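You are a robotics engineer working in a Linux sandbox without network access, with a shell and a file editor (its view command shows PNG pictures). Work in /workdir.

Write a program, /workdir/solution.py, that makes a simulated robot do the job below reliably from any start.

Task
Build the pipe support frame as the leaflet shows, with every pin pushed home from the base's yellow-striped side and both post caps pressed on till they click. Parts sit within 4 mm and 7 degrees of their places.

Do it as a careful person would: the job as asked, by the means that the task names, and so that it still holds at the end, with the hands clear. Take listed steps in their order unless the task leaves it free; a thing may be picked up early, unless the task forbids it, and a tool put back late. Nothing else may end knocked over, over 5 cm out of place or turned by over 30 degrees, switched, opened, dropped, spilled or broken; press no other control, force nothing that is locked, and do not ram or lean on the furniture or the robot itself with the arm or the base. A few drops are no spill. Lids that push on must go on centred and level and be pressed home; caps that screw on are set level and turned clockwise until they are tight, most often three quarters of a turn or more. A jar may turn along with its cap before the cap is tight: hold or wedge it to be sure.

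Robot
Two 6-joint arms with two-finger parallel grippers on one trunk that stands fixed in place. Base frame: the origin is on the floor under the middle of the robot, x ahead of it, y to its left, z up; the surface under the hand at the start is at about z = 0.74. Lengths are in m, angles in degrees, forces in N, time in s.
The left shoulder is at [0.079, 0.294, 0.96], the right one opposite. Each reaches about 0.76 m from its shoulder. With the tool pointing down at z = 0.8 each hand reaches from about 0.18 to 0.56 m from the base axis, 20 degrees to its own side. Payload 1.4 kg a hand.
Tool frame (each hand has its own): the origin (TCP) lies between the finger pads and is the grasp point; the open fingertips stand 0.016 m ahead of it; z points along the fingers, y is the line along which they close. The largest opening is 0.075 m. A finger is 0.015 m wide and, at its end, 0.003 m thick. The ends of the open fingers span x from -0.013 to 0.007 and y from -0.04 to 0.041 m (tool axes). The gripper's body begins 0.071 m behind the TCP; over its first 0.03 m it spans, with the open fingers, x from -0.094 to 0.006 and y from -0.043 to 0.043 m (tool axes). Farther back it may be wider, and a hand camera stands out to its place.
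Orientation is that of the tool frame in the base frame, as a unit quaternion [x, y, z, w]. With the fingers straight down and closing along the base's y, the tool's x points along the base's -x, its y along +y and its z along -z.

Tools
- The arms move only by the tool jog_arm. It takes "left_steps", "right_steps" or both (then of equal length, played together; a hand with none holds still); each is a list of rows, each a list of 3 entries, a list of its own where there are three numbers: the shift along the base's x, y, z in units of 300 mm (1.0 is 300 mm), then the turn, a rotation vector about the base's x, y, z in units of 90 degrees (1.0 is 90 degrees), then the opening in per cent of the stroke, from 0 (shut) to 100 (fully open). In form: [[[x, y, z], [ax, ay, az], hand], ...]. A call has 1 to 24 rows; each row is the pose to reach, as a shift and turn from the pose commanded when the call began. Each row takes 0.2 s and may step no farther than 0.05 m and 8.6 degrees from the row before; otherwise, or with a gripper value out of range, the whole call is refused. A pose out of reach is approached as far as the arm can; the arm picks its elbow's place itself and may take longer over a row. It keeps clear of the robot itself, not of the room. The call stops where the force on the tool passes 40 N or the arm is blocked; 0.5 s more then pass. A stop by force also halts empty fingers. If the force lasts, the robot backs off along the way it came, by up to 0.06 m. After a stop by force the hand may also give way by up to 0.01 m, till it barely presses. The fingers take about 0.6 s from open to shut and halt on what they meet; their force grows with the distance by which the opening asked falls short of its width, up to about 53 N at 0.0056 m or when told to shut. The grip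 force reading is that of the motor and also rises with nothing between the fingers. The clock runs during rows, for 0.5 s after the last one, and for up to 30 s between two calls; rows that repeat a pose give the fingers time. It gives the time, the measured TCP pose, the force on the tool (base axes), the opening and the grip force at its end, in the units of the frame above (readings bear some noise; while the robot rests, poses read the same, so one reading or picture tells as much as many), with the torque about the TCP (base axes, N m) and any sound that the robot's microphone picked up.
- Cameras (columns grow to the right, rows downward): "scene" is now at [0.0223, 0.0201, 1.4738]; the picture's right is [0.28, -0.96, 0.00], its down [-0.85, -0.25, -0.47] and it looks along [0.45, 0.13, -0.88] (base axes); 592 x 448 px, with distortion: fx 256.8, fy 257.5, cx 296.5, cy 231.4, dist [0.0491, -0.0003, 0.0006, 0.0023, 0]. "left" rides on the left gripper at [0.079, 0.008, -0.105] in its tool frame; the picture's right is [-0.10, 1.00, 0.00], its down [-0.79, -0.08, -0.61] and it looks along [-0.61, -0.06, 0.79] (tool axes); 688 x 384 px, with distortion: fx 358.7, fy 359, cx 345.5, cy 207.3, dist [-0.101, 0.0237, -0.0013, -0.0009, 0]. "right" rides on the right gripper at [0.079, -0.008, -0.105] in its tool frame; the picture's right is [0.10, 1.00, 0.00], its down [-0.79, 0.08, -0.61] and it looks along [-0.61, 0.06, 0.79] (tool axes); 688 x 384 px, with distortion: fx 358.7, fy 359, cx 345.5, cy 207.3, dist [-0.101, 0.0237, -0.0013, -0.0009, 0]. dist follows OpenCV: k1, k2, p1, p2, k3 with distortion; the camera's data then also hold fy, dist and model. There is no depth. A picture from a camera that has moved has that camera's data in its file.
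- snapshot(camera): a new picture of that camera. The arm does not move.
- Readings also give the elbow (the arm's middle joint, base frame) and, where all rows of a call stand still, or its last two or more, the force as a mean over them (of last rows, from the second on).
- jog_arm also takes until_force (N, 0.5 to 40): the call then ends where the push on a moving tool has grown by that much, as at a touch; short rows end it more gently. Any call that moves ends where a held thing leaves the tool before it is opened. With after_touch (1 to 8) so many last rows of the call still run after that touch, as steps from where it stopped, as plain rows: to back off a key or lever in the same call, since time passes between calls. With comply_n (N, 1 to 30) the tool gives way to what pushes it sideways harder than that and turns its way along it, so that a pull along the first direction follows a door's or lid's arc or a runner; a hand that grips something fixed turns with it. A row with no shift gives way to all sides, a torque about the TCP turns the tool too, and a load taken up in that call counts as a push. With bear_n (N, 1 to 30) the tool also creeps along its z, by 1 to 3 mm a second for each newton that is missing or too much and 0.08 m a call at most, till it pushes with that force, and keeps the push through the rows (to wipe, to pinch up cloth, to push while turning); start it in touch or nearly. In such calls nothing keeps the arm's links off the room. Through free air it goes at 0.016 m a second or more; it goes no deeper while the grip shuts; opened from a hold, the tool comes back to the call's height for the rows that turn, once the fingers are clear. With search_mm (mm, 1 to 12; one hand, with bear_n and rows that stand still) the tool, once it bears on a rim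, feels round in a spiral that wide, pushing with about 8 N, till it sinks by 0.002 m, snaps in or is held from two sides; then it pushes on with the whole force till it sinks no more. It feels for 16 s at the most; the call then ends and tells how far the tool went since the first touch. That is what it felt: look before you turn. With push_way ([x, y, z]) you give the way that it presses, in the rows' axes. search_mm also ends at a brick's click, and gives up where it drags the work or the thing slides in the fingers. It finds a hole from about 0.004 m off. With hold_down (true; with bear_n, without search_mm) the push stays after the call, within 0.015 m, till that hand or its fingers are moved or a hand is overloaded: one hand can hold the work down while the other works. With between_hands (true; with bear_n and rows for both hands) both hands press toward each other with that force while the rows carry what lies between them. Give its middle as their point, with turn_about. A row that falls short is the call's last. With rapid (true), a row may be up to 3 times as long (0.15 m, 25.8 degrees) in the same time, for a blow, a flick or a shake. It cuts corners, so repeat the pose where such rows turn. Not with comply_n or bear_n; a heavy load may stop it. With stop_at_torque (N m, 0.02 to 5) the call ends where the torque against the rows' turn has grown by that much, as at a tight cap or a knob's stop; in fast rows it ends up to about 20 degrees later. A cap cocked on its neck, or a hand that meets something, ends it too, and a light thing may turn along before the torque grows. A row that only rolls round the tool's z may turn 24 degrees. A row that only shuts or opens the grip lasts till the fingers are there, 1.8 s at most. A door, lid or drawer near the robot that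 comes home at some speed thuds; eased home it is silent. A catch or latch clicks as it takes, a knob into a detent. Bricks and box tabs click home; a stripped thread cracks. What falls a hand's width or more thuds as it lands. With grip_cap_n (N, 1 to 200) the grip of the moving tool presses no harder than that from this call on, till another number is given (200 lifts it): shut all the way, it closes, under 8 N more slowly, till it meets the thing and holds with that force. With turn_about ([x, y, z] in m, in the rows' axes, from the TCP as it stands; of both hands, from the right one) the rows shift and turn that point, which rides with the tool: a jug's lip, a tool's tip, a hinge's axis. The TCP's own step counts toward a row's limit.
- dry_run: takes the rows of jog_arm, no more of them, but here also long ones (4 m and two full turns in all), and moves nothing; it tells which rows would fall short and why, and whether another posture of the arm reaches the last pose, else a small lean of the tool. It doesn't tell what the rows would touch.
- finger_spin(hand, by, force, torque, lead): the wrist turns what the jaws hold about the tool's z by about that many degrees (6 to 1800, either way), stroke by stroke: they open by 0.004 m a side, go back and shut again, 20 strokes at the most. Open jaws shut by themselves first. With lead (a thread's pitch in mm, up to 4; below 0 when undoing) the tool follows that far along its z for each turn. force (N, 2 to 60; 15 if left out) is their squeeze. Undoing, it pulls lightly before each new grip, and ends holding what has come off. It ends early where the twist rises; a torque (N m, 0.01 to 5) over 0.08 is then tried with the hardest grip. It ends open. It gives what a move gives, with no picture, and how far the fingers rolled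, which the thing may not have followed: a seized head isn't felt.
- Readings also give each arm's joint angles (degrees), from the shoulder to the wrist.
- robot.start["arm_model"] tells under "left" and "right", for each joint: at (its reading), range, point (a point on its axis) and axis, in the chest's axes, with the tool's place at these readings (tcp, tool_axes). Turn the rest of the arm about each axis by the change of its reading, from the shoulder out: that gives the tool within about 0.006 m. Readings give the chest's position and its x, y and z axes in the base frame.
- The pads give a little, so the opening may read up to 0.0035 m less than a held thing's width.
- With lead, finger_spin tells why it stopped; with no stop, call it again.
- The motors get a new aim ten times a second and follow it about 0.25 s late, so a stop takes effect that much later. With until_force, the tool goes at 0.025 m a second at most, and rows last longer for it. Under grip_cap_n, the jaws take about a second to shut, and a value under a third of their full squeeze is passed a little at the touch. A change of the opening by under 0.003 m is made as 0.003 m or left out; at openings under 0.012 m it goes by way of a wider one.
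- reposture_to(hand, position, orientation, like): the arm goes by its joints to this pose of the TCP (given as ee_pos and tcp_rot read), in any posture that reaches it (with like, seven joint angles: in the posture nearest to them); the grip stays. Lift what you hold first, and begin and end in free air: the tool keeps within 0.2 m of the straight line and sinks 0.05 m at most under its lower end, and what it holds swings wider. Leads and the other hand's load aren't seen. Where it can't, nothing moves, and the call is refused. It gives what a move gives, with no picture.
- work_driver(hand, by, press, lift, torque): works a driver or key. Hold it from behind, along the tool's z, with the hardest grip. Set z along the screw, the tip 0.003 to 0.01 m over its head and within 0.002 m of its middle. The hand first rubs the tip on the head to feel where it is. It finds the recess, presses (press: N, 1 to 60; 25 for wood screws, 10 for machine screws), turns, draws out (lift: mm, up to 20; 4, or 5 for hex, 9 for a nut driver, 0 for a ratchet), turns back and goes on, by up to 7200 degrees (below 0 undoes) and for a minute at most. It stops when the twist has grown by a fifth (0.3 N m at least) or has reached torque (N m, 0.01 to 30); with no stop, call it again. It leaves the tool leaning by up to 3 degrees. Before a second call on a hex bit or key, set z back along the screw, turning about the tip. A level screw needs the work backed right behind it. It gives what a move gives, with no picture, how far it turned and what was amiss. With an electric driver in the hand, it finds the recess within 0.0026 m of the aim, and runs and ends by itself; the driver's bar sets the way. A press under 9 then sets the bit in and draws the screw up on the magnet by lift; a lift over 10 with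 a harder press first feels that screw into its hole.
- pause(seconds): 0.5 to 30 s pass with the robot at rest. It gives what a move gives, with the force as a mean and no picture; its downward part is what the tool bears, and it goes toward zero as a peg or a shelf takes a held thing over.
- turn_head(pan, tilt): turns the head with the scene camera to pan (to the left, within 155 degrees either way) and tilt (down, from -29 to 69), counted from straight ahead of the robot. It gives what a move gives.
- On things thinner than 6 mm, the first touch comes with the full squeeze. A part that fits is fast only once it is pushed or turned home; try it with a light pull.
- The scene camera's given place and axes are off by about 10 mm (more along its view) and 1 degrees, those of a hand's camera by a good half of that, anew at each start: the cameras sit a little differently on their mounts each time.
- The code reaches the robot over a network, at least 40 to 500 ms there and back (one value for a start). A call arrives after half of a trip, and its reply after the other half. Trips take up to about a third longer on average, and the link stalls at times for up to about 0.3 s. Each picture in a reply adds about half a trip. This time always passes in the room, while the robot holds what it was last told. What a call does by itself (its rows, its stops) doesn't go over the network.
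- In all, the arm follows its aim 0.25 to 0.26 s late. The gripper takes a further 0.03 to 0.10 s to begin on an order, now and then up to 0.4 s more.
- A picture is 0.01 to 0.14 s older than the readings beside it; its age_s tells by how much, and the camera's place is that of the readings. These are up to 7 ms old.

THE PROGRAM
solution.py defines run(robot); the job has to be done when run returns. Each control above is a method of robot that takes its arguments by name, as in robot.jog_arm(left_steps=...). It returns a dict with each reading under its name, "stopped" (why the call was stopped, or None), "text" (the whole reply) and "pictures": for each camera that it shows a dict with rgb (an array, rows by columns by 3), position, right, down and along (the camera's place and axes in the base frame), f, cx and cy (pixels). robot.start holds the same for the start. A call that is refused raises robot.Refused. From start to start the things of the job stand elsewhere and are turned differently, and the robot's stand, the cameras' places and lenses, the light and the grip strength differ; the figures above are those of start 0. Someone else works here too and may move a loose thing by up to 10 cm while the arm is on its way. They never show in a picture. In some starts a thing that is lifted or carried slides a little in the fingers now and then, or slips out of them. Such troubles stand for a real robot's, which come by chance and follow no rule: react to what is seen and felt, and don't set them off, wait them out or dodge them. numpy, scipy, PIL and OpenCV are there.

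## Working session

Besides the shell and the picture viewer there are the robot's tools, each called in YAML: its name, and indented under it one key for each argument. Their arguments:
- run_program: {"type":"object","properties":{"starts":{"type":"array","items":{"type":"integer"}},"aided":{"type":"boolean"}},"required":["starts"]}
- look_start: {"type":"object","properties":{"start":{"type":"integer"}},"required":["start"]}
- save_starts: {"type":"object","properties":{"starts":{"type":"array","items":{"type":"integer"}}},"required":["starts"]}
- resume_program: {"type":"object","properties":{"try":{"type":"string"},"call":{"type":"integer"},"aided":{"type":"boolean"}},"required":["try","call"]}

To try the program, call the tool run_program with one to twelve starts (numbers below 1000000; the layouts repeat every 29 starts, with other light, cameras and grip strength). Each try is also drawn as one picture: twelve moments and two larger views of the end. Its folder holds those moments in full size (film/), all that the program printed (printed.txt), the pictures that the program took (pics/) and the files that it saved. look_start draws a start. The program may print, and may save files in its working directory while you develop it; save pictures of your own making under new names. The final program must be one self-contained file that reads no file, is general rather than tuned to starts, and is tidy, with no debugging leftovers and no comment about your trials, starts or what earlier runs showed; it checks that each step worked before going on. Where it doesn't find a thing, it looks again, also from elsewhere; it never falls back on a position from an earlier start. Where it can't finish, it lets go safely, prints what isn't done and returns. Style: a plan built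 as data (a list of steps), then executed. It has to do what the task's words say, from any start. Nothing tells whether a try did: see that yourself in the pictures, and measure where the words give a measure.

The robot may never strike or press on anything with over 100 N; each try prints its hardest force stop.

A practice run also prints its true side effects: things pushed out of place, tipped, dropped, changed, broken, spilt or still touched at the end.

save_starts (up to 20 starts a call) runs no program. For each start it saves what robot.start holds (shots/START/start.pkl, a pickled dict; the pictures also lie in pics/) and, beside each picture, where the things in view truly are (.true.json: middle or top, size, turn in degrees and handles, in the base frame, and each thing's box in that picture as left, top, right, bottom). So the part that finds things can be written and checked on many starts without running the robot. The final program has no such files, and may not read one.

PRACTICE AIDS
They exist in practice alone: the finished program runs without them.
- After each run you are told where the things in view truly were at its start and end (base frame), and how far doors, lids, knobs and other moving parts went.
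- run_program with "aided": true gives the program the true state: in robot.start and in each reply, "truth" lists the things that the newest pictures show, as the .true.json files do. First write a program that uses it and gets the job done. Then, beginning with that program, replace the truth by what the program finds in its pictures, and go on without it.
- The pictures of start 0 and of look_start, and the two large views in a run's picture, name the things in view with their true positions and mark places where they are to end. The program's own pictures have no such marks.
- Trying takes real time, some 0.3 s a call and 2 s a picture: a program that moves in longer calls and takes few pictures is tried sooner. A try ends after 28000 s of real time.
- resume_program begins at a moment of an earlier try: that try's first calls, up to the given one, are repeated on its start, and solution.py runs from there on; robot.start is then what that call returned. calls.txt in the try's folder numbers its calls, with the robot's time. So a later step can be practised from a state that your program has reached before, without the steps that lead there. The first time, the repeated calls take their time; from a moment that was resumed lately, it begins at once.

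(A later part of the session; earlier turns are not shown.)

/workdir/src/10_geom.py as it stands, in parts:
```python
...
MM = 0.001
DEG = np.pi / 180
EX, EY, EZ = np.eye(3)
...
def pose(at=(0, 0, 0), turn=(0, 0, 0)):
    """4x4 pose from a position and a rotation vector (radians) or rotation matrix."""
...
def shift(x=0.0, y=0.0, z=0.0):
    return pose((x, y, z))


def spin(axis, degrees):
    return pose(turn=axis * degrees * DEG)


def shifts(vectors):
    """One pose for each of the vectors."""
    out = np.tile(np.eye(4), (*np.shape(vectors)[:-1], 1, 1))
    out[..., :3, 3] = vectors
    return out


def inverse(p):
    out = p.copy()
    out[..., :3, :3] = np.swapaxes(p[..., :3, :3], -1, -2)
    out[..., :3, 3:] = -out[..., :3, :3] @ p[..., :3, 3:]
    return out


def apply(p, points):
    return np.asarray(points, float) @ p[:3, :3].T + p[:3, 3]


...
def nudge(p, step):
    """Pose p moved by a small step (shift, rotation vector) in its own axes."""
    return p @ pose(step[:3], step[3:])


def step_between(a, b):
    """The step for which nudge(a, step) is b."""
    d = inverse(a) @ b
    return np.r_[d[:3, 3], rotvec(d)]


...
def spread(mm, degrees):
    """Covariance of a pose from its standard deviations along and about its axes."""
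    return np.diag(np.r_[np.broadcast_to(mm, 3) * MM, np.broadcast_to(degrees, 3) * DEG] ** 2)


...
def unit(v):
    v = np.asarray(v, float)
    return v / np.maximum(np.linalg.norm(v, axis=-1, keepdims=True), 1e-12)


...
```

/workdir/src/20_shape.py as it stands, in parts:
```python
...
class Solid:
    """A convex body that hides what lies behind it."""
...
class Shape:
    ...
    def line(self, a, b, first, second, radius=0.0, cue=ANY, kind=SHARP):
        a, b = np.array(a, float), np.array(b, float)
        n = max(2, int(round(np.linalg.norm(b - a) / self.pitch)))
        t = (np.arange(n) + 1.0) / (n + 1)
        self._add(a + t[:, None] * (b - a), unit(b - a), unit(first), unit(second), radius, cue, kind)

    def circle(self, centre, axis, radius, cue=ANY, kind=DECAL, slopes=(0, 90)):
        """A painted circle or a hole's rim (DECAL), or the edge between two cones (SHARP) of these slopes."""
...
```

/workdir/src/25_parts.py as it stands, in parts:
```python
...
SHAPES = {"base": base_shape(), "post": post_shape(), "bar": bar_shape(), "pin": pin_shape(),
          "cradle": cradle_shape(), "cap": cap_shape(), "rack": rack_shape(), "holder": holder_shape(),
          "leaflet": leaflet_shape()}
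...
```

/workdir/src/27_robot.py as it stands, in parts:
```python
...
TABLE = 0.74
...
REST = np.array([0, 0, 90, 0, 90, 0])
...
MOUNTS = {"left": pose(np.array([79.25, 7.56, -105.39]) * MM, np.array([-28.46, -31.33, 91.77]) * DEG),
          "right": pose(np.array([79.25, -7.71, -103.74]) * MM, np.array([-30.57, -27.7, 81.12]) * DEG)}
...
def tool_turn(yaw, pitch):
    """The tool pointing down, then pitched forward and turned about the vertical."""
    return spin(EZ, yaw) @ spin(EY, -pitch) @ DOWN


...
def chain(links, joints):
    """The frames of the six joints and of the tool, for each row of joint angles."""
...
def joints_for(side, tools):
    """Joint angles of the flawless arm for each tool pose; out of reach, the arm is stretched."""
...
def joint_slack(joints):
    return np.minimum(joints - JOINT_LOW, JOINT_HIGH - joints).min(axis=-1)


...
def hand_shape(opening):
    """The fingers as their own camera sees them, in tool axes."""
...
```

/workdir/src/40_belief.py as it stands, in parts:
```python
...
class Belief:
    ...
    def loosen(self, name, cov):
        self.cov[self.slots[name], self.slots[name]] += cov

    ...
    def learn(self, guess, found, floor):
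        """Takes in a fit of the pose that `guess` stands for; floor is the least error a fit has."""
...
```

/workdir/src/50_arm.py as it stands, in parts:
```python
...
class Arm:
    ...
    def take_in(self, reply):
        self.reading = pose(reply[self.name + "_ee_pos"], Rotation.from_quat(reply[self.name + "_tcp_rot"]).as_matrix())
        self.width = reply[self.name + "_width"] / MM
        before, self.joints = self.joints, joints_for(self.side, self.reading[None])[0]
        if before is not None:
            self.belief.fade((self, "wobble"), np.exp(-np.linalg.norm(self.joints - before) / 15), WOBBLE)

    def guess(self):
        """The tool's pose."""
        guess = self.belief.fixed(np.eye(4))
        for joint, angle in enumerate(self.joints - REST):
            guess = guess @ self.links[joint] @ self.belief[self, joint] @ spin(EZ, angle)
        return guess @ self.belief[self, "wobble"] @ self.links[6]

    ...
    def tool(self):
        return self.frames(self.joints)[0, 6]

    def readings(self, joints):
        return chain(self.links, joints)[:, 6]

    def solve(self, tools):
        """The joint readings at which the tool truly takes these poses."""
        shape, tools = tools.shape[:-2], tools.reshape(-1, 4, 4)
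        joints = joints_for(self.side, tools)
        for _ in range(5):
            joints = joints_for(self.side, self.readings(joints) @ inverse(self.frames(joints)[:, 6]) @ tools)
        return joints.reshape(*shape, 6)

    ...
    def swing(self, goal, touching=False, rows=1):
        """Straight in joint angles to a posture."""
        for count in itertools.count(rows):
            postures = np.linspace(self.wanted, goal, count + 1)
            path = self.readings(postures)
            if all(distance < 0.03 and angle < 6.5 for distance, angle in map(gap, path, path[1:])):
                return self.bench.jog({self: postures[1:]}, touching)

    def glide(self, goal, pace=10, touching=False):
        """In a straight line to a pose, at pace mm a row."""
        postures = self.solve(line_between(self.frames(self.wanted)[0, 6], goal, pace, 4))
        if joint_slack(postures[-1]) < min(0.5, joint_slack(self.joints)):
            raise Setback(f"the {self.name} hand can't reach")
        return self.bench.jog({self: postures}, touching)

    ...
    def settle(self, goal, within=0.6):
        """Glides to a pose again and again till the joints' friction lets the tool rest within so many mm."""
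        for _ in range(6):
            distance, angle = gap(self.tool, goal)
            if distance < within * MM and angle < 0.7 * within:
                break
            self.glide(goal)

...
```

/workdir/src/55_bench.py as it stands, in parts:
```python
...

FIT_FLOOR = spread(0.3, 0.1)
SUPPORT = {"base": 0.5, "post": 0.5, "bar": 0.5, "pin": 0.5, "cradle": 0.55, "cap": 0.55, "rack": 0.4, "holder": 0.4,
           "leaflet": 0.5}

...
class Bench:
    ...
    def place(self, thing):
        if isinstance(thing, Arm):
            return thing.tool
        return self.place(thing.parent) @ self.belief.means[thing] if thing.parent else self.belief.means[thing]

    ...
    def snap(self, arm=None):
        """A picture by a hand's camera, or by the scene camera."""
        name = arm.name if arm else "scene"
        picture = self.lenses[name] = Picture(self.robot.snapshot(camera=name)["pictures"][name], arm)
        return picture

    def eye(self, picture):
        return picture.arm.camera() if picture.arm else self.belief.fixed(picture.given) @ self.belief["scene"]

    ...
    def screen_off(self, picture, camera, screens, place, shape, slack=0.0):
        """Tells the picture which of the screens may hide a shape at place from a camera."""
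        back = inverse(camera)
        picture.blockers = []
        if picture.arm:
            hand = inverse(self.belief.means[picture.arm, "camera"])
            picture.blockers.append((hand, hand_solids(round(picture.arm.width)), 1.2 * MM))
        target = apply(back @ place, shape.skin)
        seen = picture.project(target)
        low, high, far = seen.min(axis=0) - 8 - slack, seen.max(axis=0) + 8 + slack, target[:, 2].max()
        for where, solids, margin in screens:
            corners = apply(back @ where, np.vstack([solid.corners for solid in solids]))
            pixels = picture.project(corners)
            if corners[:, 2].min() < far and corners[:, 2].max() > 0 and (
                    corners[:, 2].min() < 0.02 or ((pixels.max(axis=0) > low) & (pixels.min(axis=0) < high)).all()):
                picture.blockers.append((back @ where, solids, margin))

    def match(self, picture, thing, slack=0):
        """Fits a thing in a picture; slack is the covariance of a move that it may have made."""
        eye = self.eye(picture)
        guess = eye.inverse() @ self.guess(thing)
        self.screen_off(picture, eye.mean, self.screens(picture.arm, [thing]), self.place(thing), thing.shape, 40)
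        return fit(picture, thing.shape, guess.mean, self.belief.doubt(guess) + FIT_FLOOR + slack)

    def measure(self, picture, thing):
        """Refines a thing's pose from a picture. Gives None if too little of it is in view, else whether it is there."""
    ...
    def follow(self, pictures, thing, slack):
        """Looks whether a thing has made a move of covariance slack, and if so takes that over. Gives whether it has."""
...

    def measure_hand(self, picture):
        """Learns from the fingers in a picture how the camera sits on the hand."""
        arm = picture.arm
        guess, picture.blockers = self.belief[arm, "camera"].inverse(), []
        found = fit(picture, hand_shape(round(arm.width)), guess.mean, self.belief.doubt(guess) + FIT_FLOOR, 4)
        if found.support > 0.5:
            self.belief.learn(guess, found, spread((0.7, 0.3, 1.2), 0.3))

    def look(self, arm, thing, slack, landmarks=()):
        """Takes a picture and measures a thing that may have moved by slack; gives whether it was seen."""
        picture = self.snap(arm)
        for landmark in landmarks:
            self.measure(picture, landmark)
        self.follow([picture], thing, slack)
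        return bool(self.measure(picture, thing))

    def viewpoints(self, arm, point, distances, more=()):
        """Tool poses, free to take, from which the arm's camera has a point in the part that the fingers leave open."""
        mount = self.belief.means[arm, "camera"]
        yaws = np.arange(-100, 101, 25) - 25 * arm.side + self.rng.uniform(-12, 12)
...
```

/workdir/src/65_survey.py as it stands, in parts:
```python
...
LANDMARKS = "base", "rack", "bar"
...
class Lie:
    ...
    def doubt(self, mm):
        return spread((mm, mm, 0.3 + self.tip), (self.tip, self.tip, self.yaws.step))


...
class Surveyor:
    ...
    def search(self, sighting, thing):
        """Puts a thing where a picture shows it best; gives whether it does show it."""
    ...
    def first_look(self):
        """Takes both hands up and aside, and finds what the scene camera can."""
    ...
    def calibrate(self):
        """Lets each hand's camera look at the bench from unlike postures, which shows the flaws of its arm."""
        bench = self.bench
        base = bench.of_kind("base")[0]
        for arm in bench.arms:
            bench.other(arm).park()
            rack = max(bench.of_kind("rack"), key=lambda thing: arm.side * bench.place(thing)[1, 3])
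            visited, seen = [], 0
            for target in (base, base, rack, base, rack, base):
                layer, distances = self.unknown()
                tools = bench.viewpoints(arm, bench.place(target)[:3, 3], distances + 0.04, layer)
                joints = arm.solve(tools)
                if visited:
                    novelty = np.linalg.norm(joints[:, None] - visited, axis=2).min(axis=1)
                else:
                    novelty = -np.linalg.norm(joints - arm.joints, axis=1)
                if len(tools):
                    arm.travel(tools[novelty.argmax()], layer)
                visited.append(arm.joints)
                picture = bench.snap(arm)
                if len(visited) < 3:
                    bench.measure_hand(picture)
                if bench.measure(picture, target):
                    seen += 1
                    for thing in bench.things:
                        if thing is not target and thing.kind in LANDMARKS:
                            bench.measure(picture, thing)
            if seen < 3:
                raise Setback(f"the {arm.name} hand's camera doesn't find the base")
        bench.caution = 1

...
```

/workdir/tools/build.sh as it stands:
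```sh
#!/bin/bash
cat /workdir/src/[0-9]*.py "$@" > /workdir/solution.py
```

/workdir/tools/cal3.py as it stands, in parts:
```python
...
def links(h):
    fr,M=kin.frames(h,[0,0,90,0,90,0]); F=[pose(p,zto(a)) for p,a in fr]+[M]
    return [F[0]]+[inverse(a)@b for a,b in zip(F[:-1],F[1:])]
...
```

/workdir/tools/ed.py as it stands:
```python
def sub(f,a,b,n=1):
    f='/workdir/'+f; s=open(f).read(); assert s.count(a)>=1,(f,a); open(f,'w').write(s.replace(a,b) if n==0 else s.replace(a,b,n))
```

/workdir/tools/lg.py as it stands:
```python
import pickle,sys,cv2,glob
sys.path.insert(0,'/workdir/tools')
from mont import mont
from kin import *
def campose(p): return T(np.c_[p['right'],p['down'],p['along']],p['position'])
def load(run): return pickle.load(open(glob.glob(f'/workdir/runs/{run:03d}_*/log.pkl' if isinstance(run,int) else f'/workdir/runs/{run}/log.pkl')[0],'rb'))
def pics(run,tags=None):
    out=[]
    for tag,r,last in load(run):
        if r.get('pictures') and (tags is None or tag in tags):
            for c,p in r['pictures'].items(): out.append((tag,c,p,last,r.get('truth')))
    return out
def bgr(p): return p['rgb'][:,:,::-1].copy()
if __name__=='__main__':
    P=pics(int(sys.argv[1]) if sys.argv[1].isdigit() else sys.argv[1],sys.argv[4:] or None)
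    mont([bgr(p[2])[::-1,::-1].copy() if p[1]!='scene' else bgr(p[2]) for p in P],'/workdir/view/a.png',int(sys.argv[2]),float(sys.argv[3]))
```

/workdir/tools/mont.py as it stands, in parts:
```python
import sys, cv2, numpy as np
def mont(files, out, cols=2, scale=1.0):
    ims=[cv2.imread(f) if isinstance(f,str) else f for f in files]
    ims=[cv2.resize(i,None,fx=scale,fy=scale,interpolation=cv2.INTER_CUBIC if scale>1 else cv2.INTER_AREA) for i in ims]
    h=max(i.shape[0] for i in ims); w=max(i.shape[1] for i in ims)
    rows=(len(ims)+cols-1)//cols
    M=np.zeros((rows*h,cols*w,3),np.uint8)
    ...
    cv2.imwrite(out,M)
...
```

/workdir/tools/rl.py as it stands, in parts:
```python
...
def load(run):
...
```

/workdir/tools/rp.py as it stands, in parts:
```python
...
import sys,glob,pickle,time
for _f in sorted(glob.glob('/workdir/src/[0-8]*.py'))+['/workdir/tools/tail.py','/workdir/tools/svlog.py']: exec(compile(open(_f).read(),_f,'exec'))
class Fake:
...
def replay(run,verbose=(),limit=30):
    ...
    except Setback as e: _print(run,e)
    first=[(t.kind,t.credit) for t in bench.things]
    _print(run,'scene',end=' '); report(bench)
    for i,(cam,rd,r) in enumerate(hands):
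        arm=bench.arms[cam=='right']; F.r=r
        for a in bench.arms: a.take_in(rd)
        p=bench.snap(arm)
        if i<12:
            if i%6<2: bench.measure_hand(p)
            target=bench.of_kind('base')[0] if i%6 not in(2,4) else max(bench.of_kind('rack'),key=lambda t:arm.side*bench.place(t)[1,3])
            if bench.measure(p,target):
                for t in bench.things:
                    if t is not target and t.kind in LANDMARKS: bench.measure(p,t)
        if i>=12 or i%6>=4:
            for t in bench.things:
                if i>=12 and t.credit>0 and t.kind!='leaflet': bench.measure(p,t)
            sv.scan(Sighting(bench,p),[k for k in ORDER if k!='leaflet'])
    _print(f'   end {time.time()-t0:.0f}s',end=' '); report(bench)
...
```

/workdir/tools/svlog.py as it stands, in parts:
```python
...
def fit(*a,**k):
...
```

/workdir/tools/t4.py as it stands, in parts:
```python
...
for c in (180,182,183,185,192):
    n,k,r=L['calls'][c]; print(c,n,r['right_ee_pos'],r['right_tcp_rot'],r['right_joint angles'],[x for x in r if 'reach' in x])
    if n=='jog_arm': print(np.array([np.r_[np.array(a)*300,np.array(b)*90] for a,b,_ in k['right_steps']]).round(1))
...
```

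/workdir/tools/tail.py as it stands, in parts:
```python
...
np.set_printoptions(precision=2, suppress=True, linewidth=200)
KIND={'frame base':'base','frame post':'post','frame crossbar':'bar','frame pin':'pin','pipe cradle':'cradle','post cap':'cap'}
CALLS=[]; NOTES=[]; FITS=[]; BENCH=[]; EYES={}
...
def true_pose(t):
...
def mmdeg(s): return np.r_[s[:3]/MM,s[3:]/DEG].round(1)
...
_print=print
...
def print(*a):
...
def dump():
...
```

```bash
cd /workdir; tools/n 020_start150 0 70 all | grep "fit.* base\|fit.*rack\|PRINT" | cut -c1-120 | awk '{print $3,$4,$5,$8,$10,$11,$12,$13,$14,$15,$16,$17}' | head -60; cat src/40_belief.py | sed -n 30,74p
```

```text
8 left base 0.75 15.7 [-32.1 22.4 8.8 -1.2 0.3 6.4] 
8 left rack 0.47 1.0 [ 1. -1.8 -0. 0.1 -0.1 -0.8]
11 left base 0.72 41.5 [18.2 10.9 4.7 0.6 -1.9 -0.2] 
13 left rack 0.56 10.1 [ -0.2 -15.9 -3.5 -0.5 0. -0.6]
13 left base 0.85 26.8 [ 6.1 -1.3 -6. -0.2 1. 0.
18 left base 0.41 31.5 [16.8 -7.8 10.1 0.2 -3.7 0.2] 
calibrate the arms: hand short       
31 left base 0.80 29.1 [ 9.3 -0.9 5. 0.1 -1.1 0.
31 left rack 0.55 3.0 [-0.9 1.2 -0.8 0. 0. 0.2] 
33 left base 0.37 22.8 [-6.9 -4. 5.4 -0.3 0.7 0.4] 
39 left rack 0.49 14.2 [-17.1 0.9 -9.7 0.2 1.6 -0.3] 
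39 left rack 0.49 5.8 [ 2.3 -0.3 6.5 -0.7 0. 0.2]
39 left base 0.76 32.5 [-0. -1.1 3.1 0. -0.4 -0. ]
44 left base 0.78 19.7 [ 2.6 5.5 0.8 0.3 -0.1 0.4]
44 left rack 0.76 10.0 [-1.6 3. -0.3 0. -0. -0.3] 
44 left rack 0.83 1.3 [-0.9 -0.5 0.1 0. 0. 0.1] 
48 left rack 0.54 13.2 [ 5.3 -2.6 1.5 -0.1 -0.3 0.
50 left base 0.79 37.8 [ 4.8 -6.8 0.4 -0.2 -0.1 -0.2]
53 right base 0.86 7.1 [-3.8 23.2 -0.9 0.9 -0.1 0.7] 
53 right rack 0.61 0.8 [ 0.7 -0.2 -0.2 -0. -0.1 -0.
55 right base 0.80 6.7 [ 0.7 -2.6 4.8 -0.7 -0.5 0.4]
57 right rack 0.51 1.8 [-2.1 0.4 1.1 -0.2 -0.1 -0.1] 
57 right base 0.75 6.0 [ 1.1 0.4 0.6 -0. 0.1 0.2]
59 right base 0.65 3.0 [-0.8 0.1 -0.3 -0.2 -0.2 -0. ]
59 right rack 0.57 8.0 [-1.2 0.5 -1.6 0.2 -0.1 -0. ]
59 right rack 0.69 1.0 [ 0.3 0.1 -0.6 -0.1 -0.1 -0.1]
61 right rack 0.58 4.8 [-2. -1.3 -0.5 -0.7 -0.1 -0.1] 
61 right base 0.84 1.8 [ 0.4 0.9 -0.4 -0. -0. -0.
63 right base 0.73 0.7 [-0.1 0.5 -0.1 -0. 0.1 0.1] 
63 right rack 0.50 0.4 [-0.3 0.1 -0.2 0. 0. 0. ]
63 right rack 0.57 0.1 [-0.1 0.1 0.1 -0. 0. 0. ]
65 right rack 0.56 1.6 [-0.9 -0.2 -0.8 0.1 0. 0.1] 
67 right rack 0.61 4.4 [-1. -2. 0.2 -0. -0. -0.1] 
69 right rack 0.60 1.9 [-1.3 0.1 -0.3 0.1 -0.1 -0. ]
69 right rack 0.67 2.4 [ 0.6 -0.2 -1.2 -0.2 -0.1 -0.
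        slot = self.slots[name]
        self.cov[slot, :] = self.cov[:, slot] = 0
        self.cov[slot, slot] = cov
        self.means[name] = mean

    def loosen(self, name, cov):
        self.cov[self.slots[name], self.slots[name]] += cov

    def fade(self, name, keep, cov):
        """Lets a passing error die down to the share `keep`; a new one of covariance cov takes its place."""
        slot = self.slots[name]
        self.cov[slot, :] *= keep
        self.cov[:, slot] *= keep
        self.cov[slot, slot] += (1 - keep ** 2) * cov
        self.means[name] = nudge(np.eye(4), keep * step_between(np.eye(4), self.means[name]))

    def fixed(self, mean):
        return Guess(mean, np.zeros((6, len(self.cov))))

    def __getitem__(self, name):
        guess = self.fixed(self.means[name])
        guess.slope[:, self.slots[name]] = np.eye(6)
        return guess

    def doubt(self, guess):
        return guess.slope @ self.cov @ guess.slope.T

    def doubt_after(self, guess, slope, noise):
        """The doubt that a measurement of this slope and noise would leave."""
        across = guess.slope @ self.cov @ slope.T
        return self.doubt(guess) - across @ np.linalg.solve(slope @ self.cov @ slope.T + noise, across.T)

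    def learn(self, guess, found, floor):
        """Takes in a fit of the pose that `guess` stands for; floor is the least error a fit has."""
        soften = np.linalg.inv(np.eye(6) + found.info @ floor)
        info = soften @ found.info
        pull = soften @ found.pull + info @ step_between(guess.mean, found.place)
        across = self.cov @ guess.slope.T
        gain = across @ np.linalg.inv(np.eye(6) + info @ guess.slope @ across)
        change = gain @ pull
        self.cov -= gain @ info @ across.T
        self.cov = (self.cov + self.cov.T) / 2
        for name, slot in self.slots.items():
            self.means[name] = nudge(self.means[name], change[slot])
```

```bash
cd /workdir; cat > /tmp/c1.py <<'E'
from rp import *
from rp import _print
import copy
run=sys.argv[1]; side=sys.argv[2]; upto=int(sys.argv[3])
L=pickle.load(open(f'/workdir/runs/{run}/log.pkl','rb'))['calls'][:upto]; shots=[]; last=None
for n,k,r in L:
    if 'left_ee_pos' in r: last=r
    if n=='snapshot': shots.append((k['camera'],last,r))
scenes=[s for s in shots[:2] if s[0]=='scene']; hands=[s for s in shots if s[0]==side]
F=Fake(); F.start,F.r=scenes[-1][1:]; F.start=dict(F.start,pictures=dict.fromkeys(('left','right'),hands[0][2]['pictures'][side])); bench=Bench(F); sv=Surveyor(bench)
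for a in bench.arms: a.parking=a.tool
sv.first_look(); B=bench.belief; cov0=B.cov.copy(); arm=bench.arms[side=='right']; means0=dict(B.means)
for p_ in range(4):
    B.cov=cov0.copy(); out=[]
    for i,(cam,rd,r) in enumerate(hands):
        F.r=r
        for a in bench.arms: a.take_in(rd)
        p=bench.snap(arm)
        if i<2: bench.measure_hand(p)
        for t in sorted(bench.things,key=lambda t:t.kind!='base'):
            if t.kind in LANDMARKS:
                f=bench.match(p,t)
                if f.points>=40:
                    if t.kind=='base': out.append(f'{f.support:.2f}/{f.surprise:.0f}')
                    if f.support>(.6 if len(sys.argv)>4 else SUPPORT[t.kind]) and (f.surprise<30 or len(sys.argv)>4): B.learn(bench.eye(p).inverse()@bench.guess(t),f,FIT_FLOOR)
    _print(p_,' '.join(out))
    _print('  ',[mmdeg(step_between(means0[arm,j],B.means[arm,j])).tolist() if j in(0,'camera') else mmdeg(step_between(means0[arm,j],B.means[arm,j]))[5].item() for j in (0,1,2,3,4,5,'camera')])
E
tools/py /tmp/c1.py 020_start150 left 85; tools/py /tmp/c1.py 020_start150 left 85 all
```

```text
0 0.75/11 0.71/38 0.85/34 0.74/26 0.80/3 0.65/16 0.76/20 0.77/50 0.79/14 0.72/10 0.30/1 0.78/3
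   [[-7.2, 2.4, 2.9, 0.6, 0.7, 0.8], -0.1, 1.2, -0.0, -1.4, -6.0, [-0.5, 3.1, -17.3, -0.9, 0.3, -0.4]]
1 0.75/1 0.72/24 0.85/39 0.77/21 0.80/3 0.71/17 0.78/9 0.77/29 0.80/12 0.70/1 0.67/19 0.77/5
   [[-8.4, 2.5, 5.8, 0.4, 0.8, 0.7], 0.2, 0.7, 0.2, -1.3, -6.6, [-0.5, 5.1, -16.9, -0.8, 0.4, -0.8]]
2 0.76/1 0.72/25 0.85/36 0.79/19 0.80/3 0.72/15 0.78/8 0.78/25 0.80/11 0.71/1 0.66/17 0.77/5
   [[-8.4, 3.1, 6.3, 0.3, 0.8, 0.7], 0.2, 0.4, 0.4, -1.1, -6.8, [-0.8, 5.8, -17.4, -0.8, 0.5, -1.0]]
3 0.76/1 0.72/26 0.85/36 0.79/17 0.80/2 0.72/15 0.78/8 0.78/24 0.80/11 0.70/1 0.66/17 0.77/5
   [[-8.7, 2.8, 6.1, 0.2, 0.7, 0.8], 0.3, 0.4, 0.4, -1.0, -7.0, [-1.1, 6.1, -17.8, -0.8, 0.6, -1.1]]
0 0.75/11 0.73/40 0.85/49 0.78/31 0.80/2 0.72/11 0.80/7 0.78/18 0.80/12 0.71/1 0.67/12 0.77/5
   [[-10.7, 3.6, 8.3, 0.3, 1.2, 0.2], 0.5, 0.2, 0.6, -1.6, -6.9, [0.3, 5.3, -14.6, -0.7, 0.4, -1.2]]
1 0.75/1 0.72/28 0.86/32 0.78/30 0.80/5 0.72/12 0.79/4 0.78/20 0.80/9 0.71/1 0.66/18 0.77/7
   [[-9.8, 2.3, 8.6, 0.3, 1.2, 0.3], 0.4, 0.3, 0.6, -1.5, -7.3, [-0.5, 5.8, -15.8, -0.7, 0.6, -1.5]]
2 0.75/1 0.73/29 0.86/31 0.78/25 0.80/5 0.73/12 0.79/3 0.77/19 0.80/9 0.70/1 0.66/19 0.77/6
   [[-9.1, 1.3, 8.1, 0.3, 1.1, 0.4], 0.4, 0.3, 0.6, -1.4, -7.5, [-0.9, 6.2, -16.4, -0.7, 0.8, -1.7]]
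3 0.76/1 0.73/27 0.86/29 0.79/23 0.80/5 0.72/13 0.79/3 0.77/19 0.80/10 0.70/1 0.66/15 0.77/7
   [[-9.4, 1.1, 5.5, 0.4, 1.1, 0.4], 0.7, -0.0, 0.6, -1.4, -7.6, [-1.1, 6.1, -16.6, -0.7, 0.8, -1.7]]
```

```bash
cd /workdir; cat > /tmp/c2.py <<'E'
from rp import *
from rp import _print
from scipy.optimize import least_squares
run=sys.argv[1]; side=sys.argv[2]; upto=int(sys.argv[3])
D=pickle.load(open(f'/workdir/runs/{run}/log.pkl','rb')); L=D['calls'][:upto]; last=None; data=[]
T=[t for n,k,r in L for t in r.get('truth',[]) if t['name']=='frame base'][0]; TB=true_pose(T); TB[2,3]=TABLE
F=Fake(); prev=None
for i,(n,k,r) in enumerate(L):
    if 'left_ee_pos' in r:
        if last is None or np.abs(np.subtract(r[side+'_joint angles'],last[side+'_joint angles'])).max()>.5: prev=last
        last=r
    if n=='snapshot' and k['camera']==side:
        F.r=r; F.start=dict(last,pictures=dict.fromkeys(('left','right'),r['pictures'][side])); bench=Bench(F); arm=bench.arms[side=='right']; p=bench.snap(arm)
        if not data: _print({k:v for k,v in r['pictures'][side].items() if k in('f','fy','cx','cy','dist')})
        if len(data)<3:
            p.blockers=[]; g=inverse(MOUNTS[side]); f=fit(p,hand_shape(round(arm.width)),g,bench.belief.doubt(bench.belief[arm,'camera'].inverse())+FIT_FLOOR,4); _print('hand',round(f.support,2),mmdeg(step_between(MOUNTS[side],inverse(f.place))))
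        fs=[f for f in D['fits'] if f['call']==i and f['kind']=='base' and f['points']>100]
        if fs:
            f0=max(fs,key=lambda f:f['support']); p.blockers=[(pl,[Solid(c) for c in so],m) for pl,so,m in f0['blockers']]
            f=fit(p,SHAPES['base'],f0['place'],spread(8,2)); f=settle(p,SHAPES['base'],f.place,f.place,spread(30,5))
            if f.support>.68: data.append((i,arm.joints.copy(),f,np.subtract(last[side+'_joint angles'],prev[side+'_joint angles'])[[0,1,3,4,5,6]]))
def model(x,q,dq,use):
    Fm=np.eye(4); fr=chain(arm.links,q)[0]; com=apply(fr[6],np.array([-.02,0,-.09])); tq=np.cross(fr[:6,:3,2],com-fr[:6,:3,3])@-EZ
    off=np.r_[0,x[6:11]*[.7,.7,3.5,3,3]]
    if 'gain' in use: off=off+x[17:23]*.03*(q-REST)
    if 'sag' in use: off=off+x[23:29]*tq*[0,3,3,20,20,20]
    if 'back' in use: off=off+x[29:35]*np.sign(dq)*.7
    if 'gsign' in use: off=off+x[35:41]*np.tanh(tq/.005)*1
    for j in range(6):
        Fm=Fm@arm.links[j]
        if j==0: Fm=nudge(Fm,x[:6]*np.r_[[.014]*3,DEG,DEG,.6*DEG])
        Fm=Fm@spin(EZ,q[j]-REST[j]+off[j])
    return nudge(Fm@arm.links[6]@MOUNTS[side],x[11:17]*np.r_[.0035,.0035,.007,[.6*DEG]*3])
def res(x,use,raw=False):
    out=[]
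    for i,q,f,dq in data:
        pl=f.place.copy()
        if 'focal' in use: pl[2,3]*=1+.015*x[41]
        e=step_between(pl,inverse(model(x,q,dq,use))@TB); C=np.linalg.inv(f.info)+FIT_FLOOR+spread(.6,.12)
        out.append(mmdeg(e) if raw else np.linalg.solve(np.linalg.cholesky(C),e))
    return np.array(out) if raw else np.r_[np.concatenate(out),x]
_print(len(data))
for use in ([],['focal'],['gain'],['sag'],['back'],['gsign'],['focal','gain','sag','back','gsign']):
    s=least_squares(res,np.zeros(42),args=(use,)); _print(use,round(2*s.cost),'off',s.x[6:11].round(1),'cam',s.x[11:17].round(1),'more',s.x[17:][np.abs(s.x[17:])>1e-4].round(1))
E
tools/py /tmp/c2.py 020_start150 left 246
```

```text
{'f': 358.7, 'cx': 345.5, 'cy': 207.3, 'fy': 359.0, 'dist': array([-0.1 ,  0.02, -0.  , -0.  ,  0.  ])}
hand 0.54 [  0.4   4.  -24.9  -0.6  -0.4  -0.6]
hand 0.85 [ 3.6  1.9 -6.7 -0.4 -0.1 -0.4]
hand 0.88 [ 3.7  1.8 -6.7 -0.4 -0.1 -0.4]
19
[] 173 off [ 0.9 -0.4  0.2 -0.6 -1.9] cam [ 1.3  0.5 -1.3 -1.  -0.7 -0.7] more []
['focal'] 172 off [ 0.9 -0.2  0.2 -0.6 -1.9] cam [ 1.2  0.5 -1.2 -1.  -0.7 -0.6] more [-0.1]
['gain'] 146 off [ 0.6 -1.3  0.6 -0.6 -1.9] cam [ 1.3  0.1 -1.1 -1.1 -0.7 -0.7] more [-0.   0.1  0.  -0.3 -0.2  0. ]
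['sag'] 148 off [ 0.6  0.   0.3 -0.6 -1.9] cam [ 1.2 -0.7 -0.7 -0.7 -0.7 -0.7] more [ 0.4 -0.6  0.3  0.7 -0.1]
['back'] 158 off [ 0.6 -0.8  0.4 -0.6 -1.9] cam [ 1.3  0.1 -1.1 -1.1 -0.7 -0.7] more [ 0.   0.2  0.  -0.1 -0.1 -0. ]
['gsign'] 160 off [ 0.4 -0.1  0.2 -0.6 -1.9] cam [ 1.2  0.  -1.  -0.9 -0.7 -0.7] more [ 0.6 -0.2  0.1  0.1 -0. ]
['focal', 'gain', 'sag', 'back', 'gsign'] 110 off [ 0.5 -0.2  0.5 -0.6 -1.9] cam [ 1.2 -0.6 -1.1 -1.2 -0.8 -0.7] more [-0.   0.7  0.3 -0.   0.1  0.  -0.3 -1.3  0.2 -0.5 -0.   0.  -0.4 -0.2 -0.1 -0.3 -0.   0.7 -0.3  0.2  0.3 -0.4  0.5]
```

```bash
cd /workdir; cat > /tmp/c3.py <<'E'
from rp import *
from rp import _print
for d in sorted(glob.glob('/workdir/runs/0[12][0789]_*/log.pkl'))[-16:]:
    L=pickle.load(open(d,'rb'))['calls'][:75]; line=d.split('/')[-2]
    for side in ('left','right'):
        F=Fake(); out=[]
        for i,(n,k,r) in enumerate(L):
            if 'left_ee_pos' in r: last=r
            if n=='snapshot' and k['camera']==side and len(out)<6:
                F.r=r; F.start=dict(last,pictures=dict.fromkeys(('left','right'),r['pictures'][side])); bench=Bench(F); arm=bench.arms[side=='right']; p=bench.snap(arm)
                p.blockers=[]; g=inverse(MOUNTS[side]); f=fit(p,hand_shape(round(arm.width)),g,bench.belief.doubt(bench.belief[arm,'camera'].inverse())+FIT_FLOOR,4); out.append((f.support,mmdeg(step_between(MOUNTS[side],inverse(f.place)))))
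        best=max(out,key=lambda o:o[0])[1]
        line+=' | '+' '.join(f'{100*s:.0f}'+(f'({np.linalg.norm((e-best)[:3]):.0f})' if np.linalg.norm((e-best)[:3])>1.5 else '') for s,e in out)
    _print(line)
E
tools/py /tmp/c3.py
```

```text
018_start123 | 89 87 85 84 85 90 | 85 90 95 78 87 79
018_start125 | 90 81 86 50(9) 91 95 | 80 90 93 91 93 80
018_start131 | 83 72 84 70 96 95 | 95 81 83 55 88 90
018_start97 | 75 94 87 75(3) 94 67 | 95 75 84 73 87 96
019_start117 | 68 69 73 81 93 75 | 77 65 67 40 82 85
019_start118 | 70 76 81 78 78 78 | 77 72 81 55(2) 78 92
019_start119 | 66 79 76 44 78 72 | 76 84 74 51 71 67(2)
019_start120 | 69 95 86 83 95 67 | 80 73 81 85 68(15) 93
019_start145 | 83 95 92 62(2) 96 85 | 86 91 75 77 88 86
019_start160 | 79 61 82 86 80 80 | 73 75 70 21(15) 80 73
020_start150 | 54(19) 85 88 73 66 88 | 70 78 71 67 75 71
020_start151 | 80 96 90 74 85 91 | 96 88 93 82 92 86
020_start153 | 69 89 80 53 81 85 | 91 66 90 91 88 89
020_start174 | 72 83 73 39(15) 88 73 | 86 88 68 67(2) 85 89
020_start177 | 73 77 80 67 80 89 | 92 85 80 55 71 76
020_start189 | 77 79 73 73 86 89 | 83 76 82 66 82 80
```

```bash
cd /workdir; cat > /tmp/e.py <<'E'
import sys; sys.path.insert(0,'/workdir/tools')
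from ed import sub
sub('src/55_bench.py','''    def measure_hand(self, picture):
        """Learns from the fingers in a picture how the camera sits on the hand."""
        arm = picture.arm
        guess, picture.blockers = self.belief[arm, "camera"].inverse(), []
        found = fit(picture, hand_shape(round(arm.width)), guess.mean, self.belief.doubt(guess) + FIT_FLOOR, 4)
        if found.support > 0.5:
            self.belief.learn(guess, found, spread((0.7, 0.3, 1.2), 0.3))
''','''    def measure_hand(self, arm, pictures):
        """Learns how the camera sits on the hand, from the two pictures in which the fingers show best."""
        fits = []
        for picture in pictures:
            picture.blockers = []
            fits.append(fit(picture, hand_shape(round(arm.width)), inverse(MOUNTS[arm.name]), MOUNT_DOUBT, 4))
        for found in sorted(fits, key=lambda found: found.support)[-2:]:
            if found.support > 0.6:
                self.belief.learn(self.belief[arm, "camera"].inverse(), found, spread((0.7, 0.3, 1.2), 0.3))
''')
sub('src/55_bench.py','''FIT_FLOOR = spread(0.3, 0.1)
''','''FIT_FLOOR = spread(0.3, 0.1)
MOUNT_DOUBT = spread((5, 4, 6), 0.6)
''')
sub('src/55_bench.py','''        self.follow([picture], thing, slack)
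        return bool(self.measure(picture, thing))
''','''        self.follow([picture], thing, slack)
        if self.measure(picture, thing):
            return True
        self.belief.loosen(thing, slack / 10)
        return bool(self.measure(picture, thing))
''')
sub('src/65_survey.py','''            visited, seen = [], 0
''','''            visited, pictures, seen = [], [], 0
''')
sub('src/65_survey.py','''                picture = bench.snap(arm)
                if len(visited) < 3:
                    bench.measure_hand(picture)
                if bench.measure(picture, target):
                    seen += 1
                    for thing in bench.things:
                        if thing is not target and thing.kind in LANDMARKS:
                            bench.measure(picture, thing)
''','''                pictures.append(bench.snap(arm))
                if bench.measure(pictures[-1], target):
                    seen += 1
                    for thing in bench.things:
                        if thing is not target and thing.kind in LANDMARKS:
                            bench.measure(pictures[-1], thing)
            bench.measure_hand(arm, pictures)
''')
sub('tools/rp.py','''            if i%6<2: bench.measure_hand(p)
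''','''            HP=[p] if i%6==0 else HP+[p]
            if i%6==5: bench.measure_hand(arm,HP)
''')
sub('/tmp/c3.py'.replace('/tmp','../tmp'),"bench.belief.doubt(bench.belief[arm,'camera'].inverse())+FIT_FLOOR","MOUNT_DOUBT")
E
tools/py /tmp/e.py; tools/py /tmp/c3.py | head -16
cat > tools/dry.py <<'E'

import pickle
def run(robot):
    bench=Bench(robot); rng=np.random.default_rng(1); out=[]
    for arm in bench.arms:
        arm.glide(shift(z=max(0, 0.99 - arm.tool[2, 3])) @ arm.tool); arm.swing(arm.solve(arm.parking))
    for arm in bench.arms:
        for y in (.3,): arm.swing(arm.solve(shift(.42,y*arm.side,.95)@tool_turn(0,10)))
        here=arm.readings(arm.command)[0]; n=0
        while n<700:
            T=pose((rng.uniform(.12,.3),arm.side*rng.uniform(-.3,.6),rng.uniform(.75,.95 if n%3 else .8)))@tool_turn(rng.uniform(-180,180),rng.uniform(-50,70))@spin(EX,rng.normal()*15)
            way=unit([1,0,0] if n%4 else [rng.uniform(0,1),rng.uniform(-1,1),1])
            P=shifts(np.linspace(.2,0,21)[:,None]*way)@T; q=joints_for(arm.side,P); ok=joint_slack(q)>3
            if not ok[:12].all() or np.abs(arm.readings(q[:1])[0]-P[0]).max()>.001: continue
            P=P[:np.r_[ok,False].argmin()]; n+=1
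            q0=joints_for(arm.side,here[None])[0]; P=np.vstack([arm.readings(np.linspace(q0,q[0],4)[1:3]),P])
            op=rng.choice([0,50,100]); turns=Rotation.from_matrix(P[:,:3,:3]@here[:3,:3].T).as_rotvec()/(90*DEG); moves=(P[:,:3,3]-here[:3,3])/.3
            try: r=robot.dry_run(**{arm.name+'_steps':[[m.tolist(),t.tolist(),int(op)] for m,t in zip(moves,turns)]})
            except robot.Refused as e: print(e); continue
            out.append((arm.name,P,op,r['text']))
            if n<3: print(r['text'][:600])
        arm.swing(arm.solve(arm.parking))
    pickle.dump(out,open('dry.pkl','wb'))
E
tools/build.sh tools/dry.py
```

```text
018_start123 | 89 87 85 83 85 90 | 85 90 95 77 87 79
018_start125 | 90 81 86 49(9) 91 95 | 79 90 93 91 93 79
018_start131 | 84 72 84 70 96 95 | 95 82 83 55 88 90
018_start97 | 75 94 87 76(3) 94 67 | 96 75 84 73 87 97
019_start117 | 68 69 72 81 93 75 | 77 65 67 41(2) 82 85
019_start118 | 70 77 81 78 78 78 | 77 72 81 55(3) 78 92
019_start119 | 65 79 76 45(2) 78 72 | 77 84 74 51 71 66
019_start120 | 69 95 86 83 95 67 | 80 76 81 85 69(15) 93
019_start145 | 83 95 92 63 96 85 | 87 91 75 78 88 86
019_start160 | 80 61 82 86 81 80 | 72 75 70 29(7) 79 73
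020_start150 | 54(19) 85 88 72 66 88 | 69 78 71 67(3) 76 71
020_start151 | 80 96 90 75 85 91 | 96 88 93 81 92 86
020_start153 | 69 89 80 53 81 86 | 91 67 90 91 88 89
020_start174 | 72 83 73 39(15) 88 73 | 87 88 68 67(2) 85 89
020_start177 | 73 77 80 67 80 89 | 92 85 81 54(2) 71 76
020_start189 | 77 79 73 73 86 89 | 83 76 82 66 82 80
```

run_program:
  starts: [174]
  aided: true

```text
start 174: the program ran to its end; ended at 352 s after 1408 calls; force stops 0; side effects: none; picture: runs/021_start174/film.png
truly, at the start (base frame, m): frame base middle [0.394, 0.111, 0.768], turned -85.0 degrees; frame post middle [0.61, 0.326, 0.835], turned -10.0 degrees; frame pin middle [0.338, 0.432, 0.763], turned -90.0 degrees; frame pin middle [0.338, 0.38, 0.763], turned -90.0 degrees; frame pin middle [0.338, 0.328, 0.763], turned -90.0 degrees; frame crossbar middle [0.22, 0.391, 0.755], turned -92.0 degrees; pipe cradle middle [0.5, 0.008, 0.755], turned -98.0 degrees; frame post middle [0.277, 0.049, 0.835], turned -22.0 degrees; frame pin middle [0.338, -0.168, 0.763], turned -90.0 degrees; frame pin middle [0.338, -0.22, 0.763], turned -90.0 degrees; frame pin middle [0.338, -0.272, 0.763], turned -90.0 degrees; frame crossbar middle [0.192, -0.169, 0.755], turned -87.0 degrees; pipe cradle middle [0.494, -0.285, 0.755], turned 135.0 degrees; post cap middle [0.512, 0.415, 0.751], turned 144.0 degrees; post cap middle [0.291, -0.071, 0.751], turned 92.0 degrees; leaflet middle [0.689, 0.051, 0.873], turned -99.0 degrees
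truly, at the end (base frame, m): frame base middle [0.394, 0.111, 0.768], turned -85.0 degrees; frame post middle [0.61, 0.326, 0.835], turned -10.0 degrees; frame pin middle [0.338, 0.432, 0.763], turned -90.0 degrees; frame pin middle [0.338, 0.38, 0.763], turned -90.0 degrees; frame pin middle [0.338, 0.328, 0.763], turned -90.0 degrees; frame crossbar middle [0.22, 0.391, 0.755], turned -92.0 degrees; pipe cradle middle [0.5, 0.008, 0.755], turned -98.0 degrees; frame post middle [0.277, 0.049, 0.835], turned -22.0 degrees; frame pin middle [0.338, -0.168, 0.763], turned -90.0 degrees; frame pin middle [0.338, -0.22, 0.763], turned -90.0 degrees; frame pin middle [0.338, -0.272, 0.763], turned -90.0 degrees; frame crossbar middle [0.192, -0.169, 0.755], turned -87.0 degrees; pipe cradle middle [0.494, -0.285, 0.755], turned 135.0 degrees; post cap middle [0.512, 0.415, 0.751], turned 144.0 degrees; post cap middle [0.291, -0.071, 0.751], turned 92.0 degrees; lock bolt middle [0.262, 0.644, 0.772], turned -90.0 degrees
every row is in reach
every row is in reach
right hand would fall short: row 7, 8, 9, 10, 11, 12, 13, 14, 15, 16, 17, 18, 19, 20, 21, 22, 23 (row 7: the arm would meet the robot's body; short by 0.01 m and 0.0 degrees; no clear posture reaches the last pose from here)
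right hand would fall short: row 14, 15, 16, 17, 18, 19, 20, 21, 22, 23 (row 14: the arm would meet the robot's body; short by 0.005 m and 0.0 degrees; no clear posture reaches the last pose from here; it does with the tool turned by [4.0, 15.0, 0.0] degrees about the base axes)
```

```bash
cd /workdir; cat > /tmp/d1.py <<'E'
import sys,re,pickle; sys.path.insert(0,'/workdir/tools')
from dev import *
from collections import Counter
D=pickle.load(open('/workdir/runs/021_start174/dry.pkl','rb')); why=Counter(); B=[]; FREE=[]
for name,P,op,t in D:
    m=re.search(r'\(row (\d+): (.*?); short by ([\d.]+) m and ([\d.]+) deg',t); side=1 if name=='left' else -1
    if not m: why['ok']+=1; FREE.append((side,P[-1],op)); continue
    r=int(m[1])-1; why[m[2],r>2]+=1
    if 'body' in m[2] and r>2:
        way=unit(P[2,:3,3]-P[3,:3,3]); B.append((side,pose(way*float(m[3]))@P[r],op,way,float(m[3]),float(m[4])))
print(why); print(Counter((b[4],b[5]>0) for b in B).most_common(12))
pickle.dump((B,FREE),open('/tmp/bound.pkl','wb'))
import matplotlib
E
tools/py /tmp/d1.py 2>&1 | tail -5
```

```text
[((0.005, False), 89), ((0.011, False), 78), ((0.004, False), 78), ((0.01, False), 74), ((0.012, False), 71), ((0.007, False), 67), ((0.006, False), 66), ((0.009, False), 60), ((0.008, False), 48), ((0.013, False), 38)]
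Traceback (most recent call last):
  File "/tmp/d1.py", line 13, in <module>
    import matplotlib
ModuleNotFoundError: No module named 'matplotlib'
```

```bash
cd /workdir; sed -i '/matplotlib/d' /tmp/d1.py; tools/py /tmp/d1.py | head -1; cat > /tmp/d2.py <<'E'
import sys,re,pickle; sys.path.insert(0,'/workdir/tools')
from dev import *
B,FREE=pickle.load(open('/tmp/bound.pkl','rb')); B=[b for b in B if b[5]<.5 and b[4]<.016]
T=np.array([b[1] for b in B]); side=np.array([b[0] for b in B])
pts={'cam':(79,0,-105),'tip':(0,0,0),'body':(-44,0,-70),'wrist':(-44,0,-166)}
tiles=[]
for k,p in pts.items():
    X=T@np.r_[np.array(p)*MM,1]
    for ax in ((0,2),(0,1)):
        im=np.full((400,400,3),255,np.uint8)
        f=(lambda x,v:(int((x-.05)*1200),int(400-(v-.72)*1000))) if ax[1]==2 else (lambda x,v:(int((x-.05)*1200),int(200-v*300)))
        for x in (.1,.15,.2,.25,.3): cv2.line(im,f(x,-1),f(x,2),(220,220,220))
        for v in ((.8,.85,.9,.95,1.) if ax[1]==2 else np.arange(-.6,.61,.2)): cv2.line(im,f(0,v),f(1,v),(220,220,220))
        for x,s in zip(X,side): cv2.circle(im,f(x[0],x[ax[1]]),1,(0,0,255) if s>0 else (255,0,0),-1)
        cv2.putText(im,k,(300,20),0,.7,(0,0,0)); tiles.append(im)
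cv2.imwrite('/tmp/a.png',np.vstack([np.hstack(tiles[0::2]),np.hstack(tiles[1::2])]))
E
tools/py /tmp/d2.py
```

```text
Counter({'ok': 722, ("the arm would meet the robot's body", True): 669, ('the arm would meet the other arm', True): 4, ('joint 6 at its end (1 is at the shoulder)', False): 2, ('the arm would meet the other arm', False): 1, ('joint 4 at its end (1 is at the shoulder)', False): 1, ("the arm would meet the robot's body", False): 1})
```

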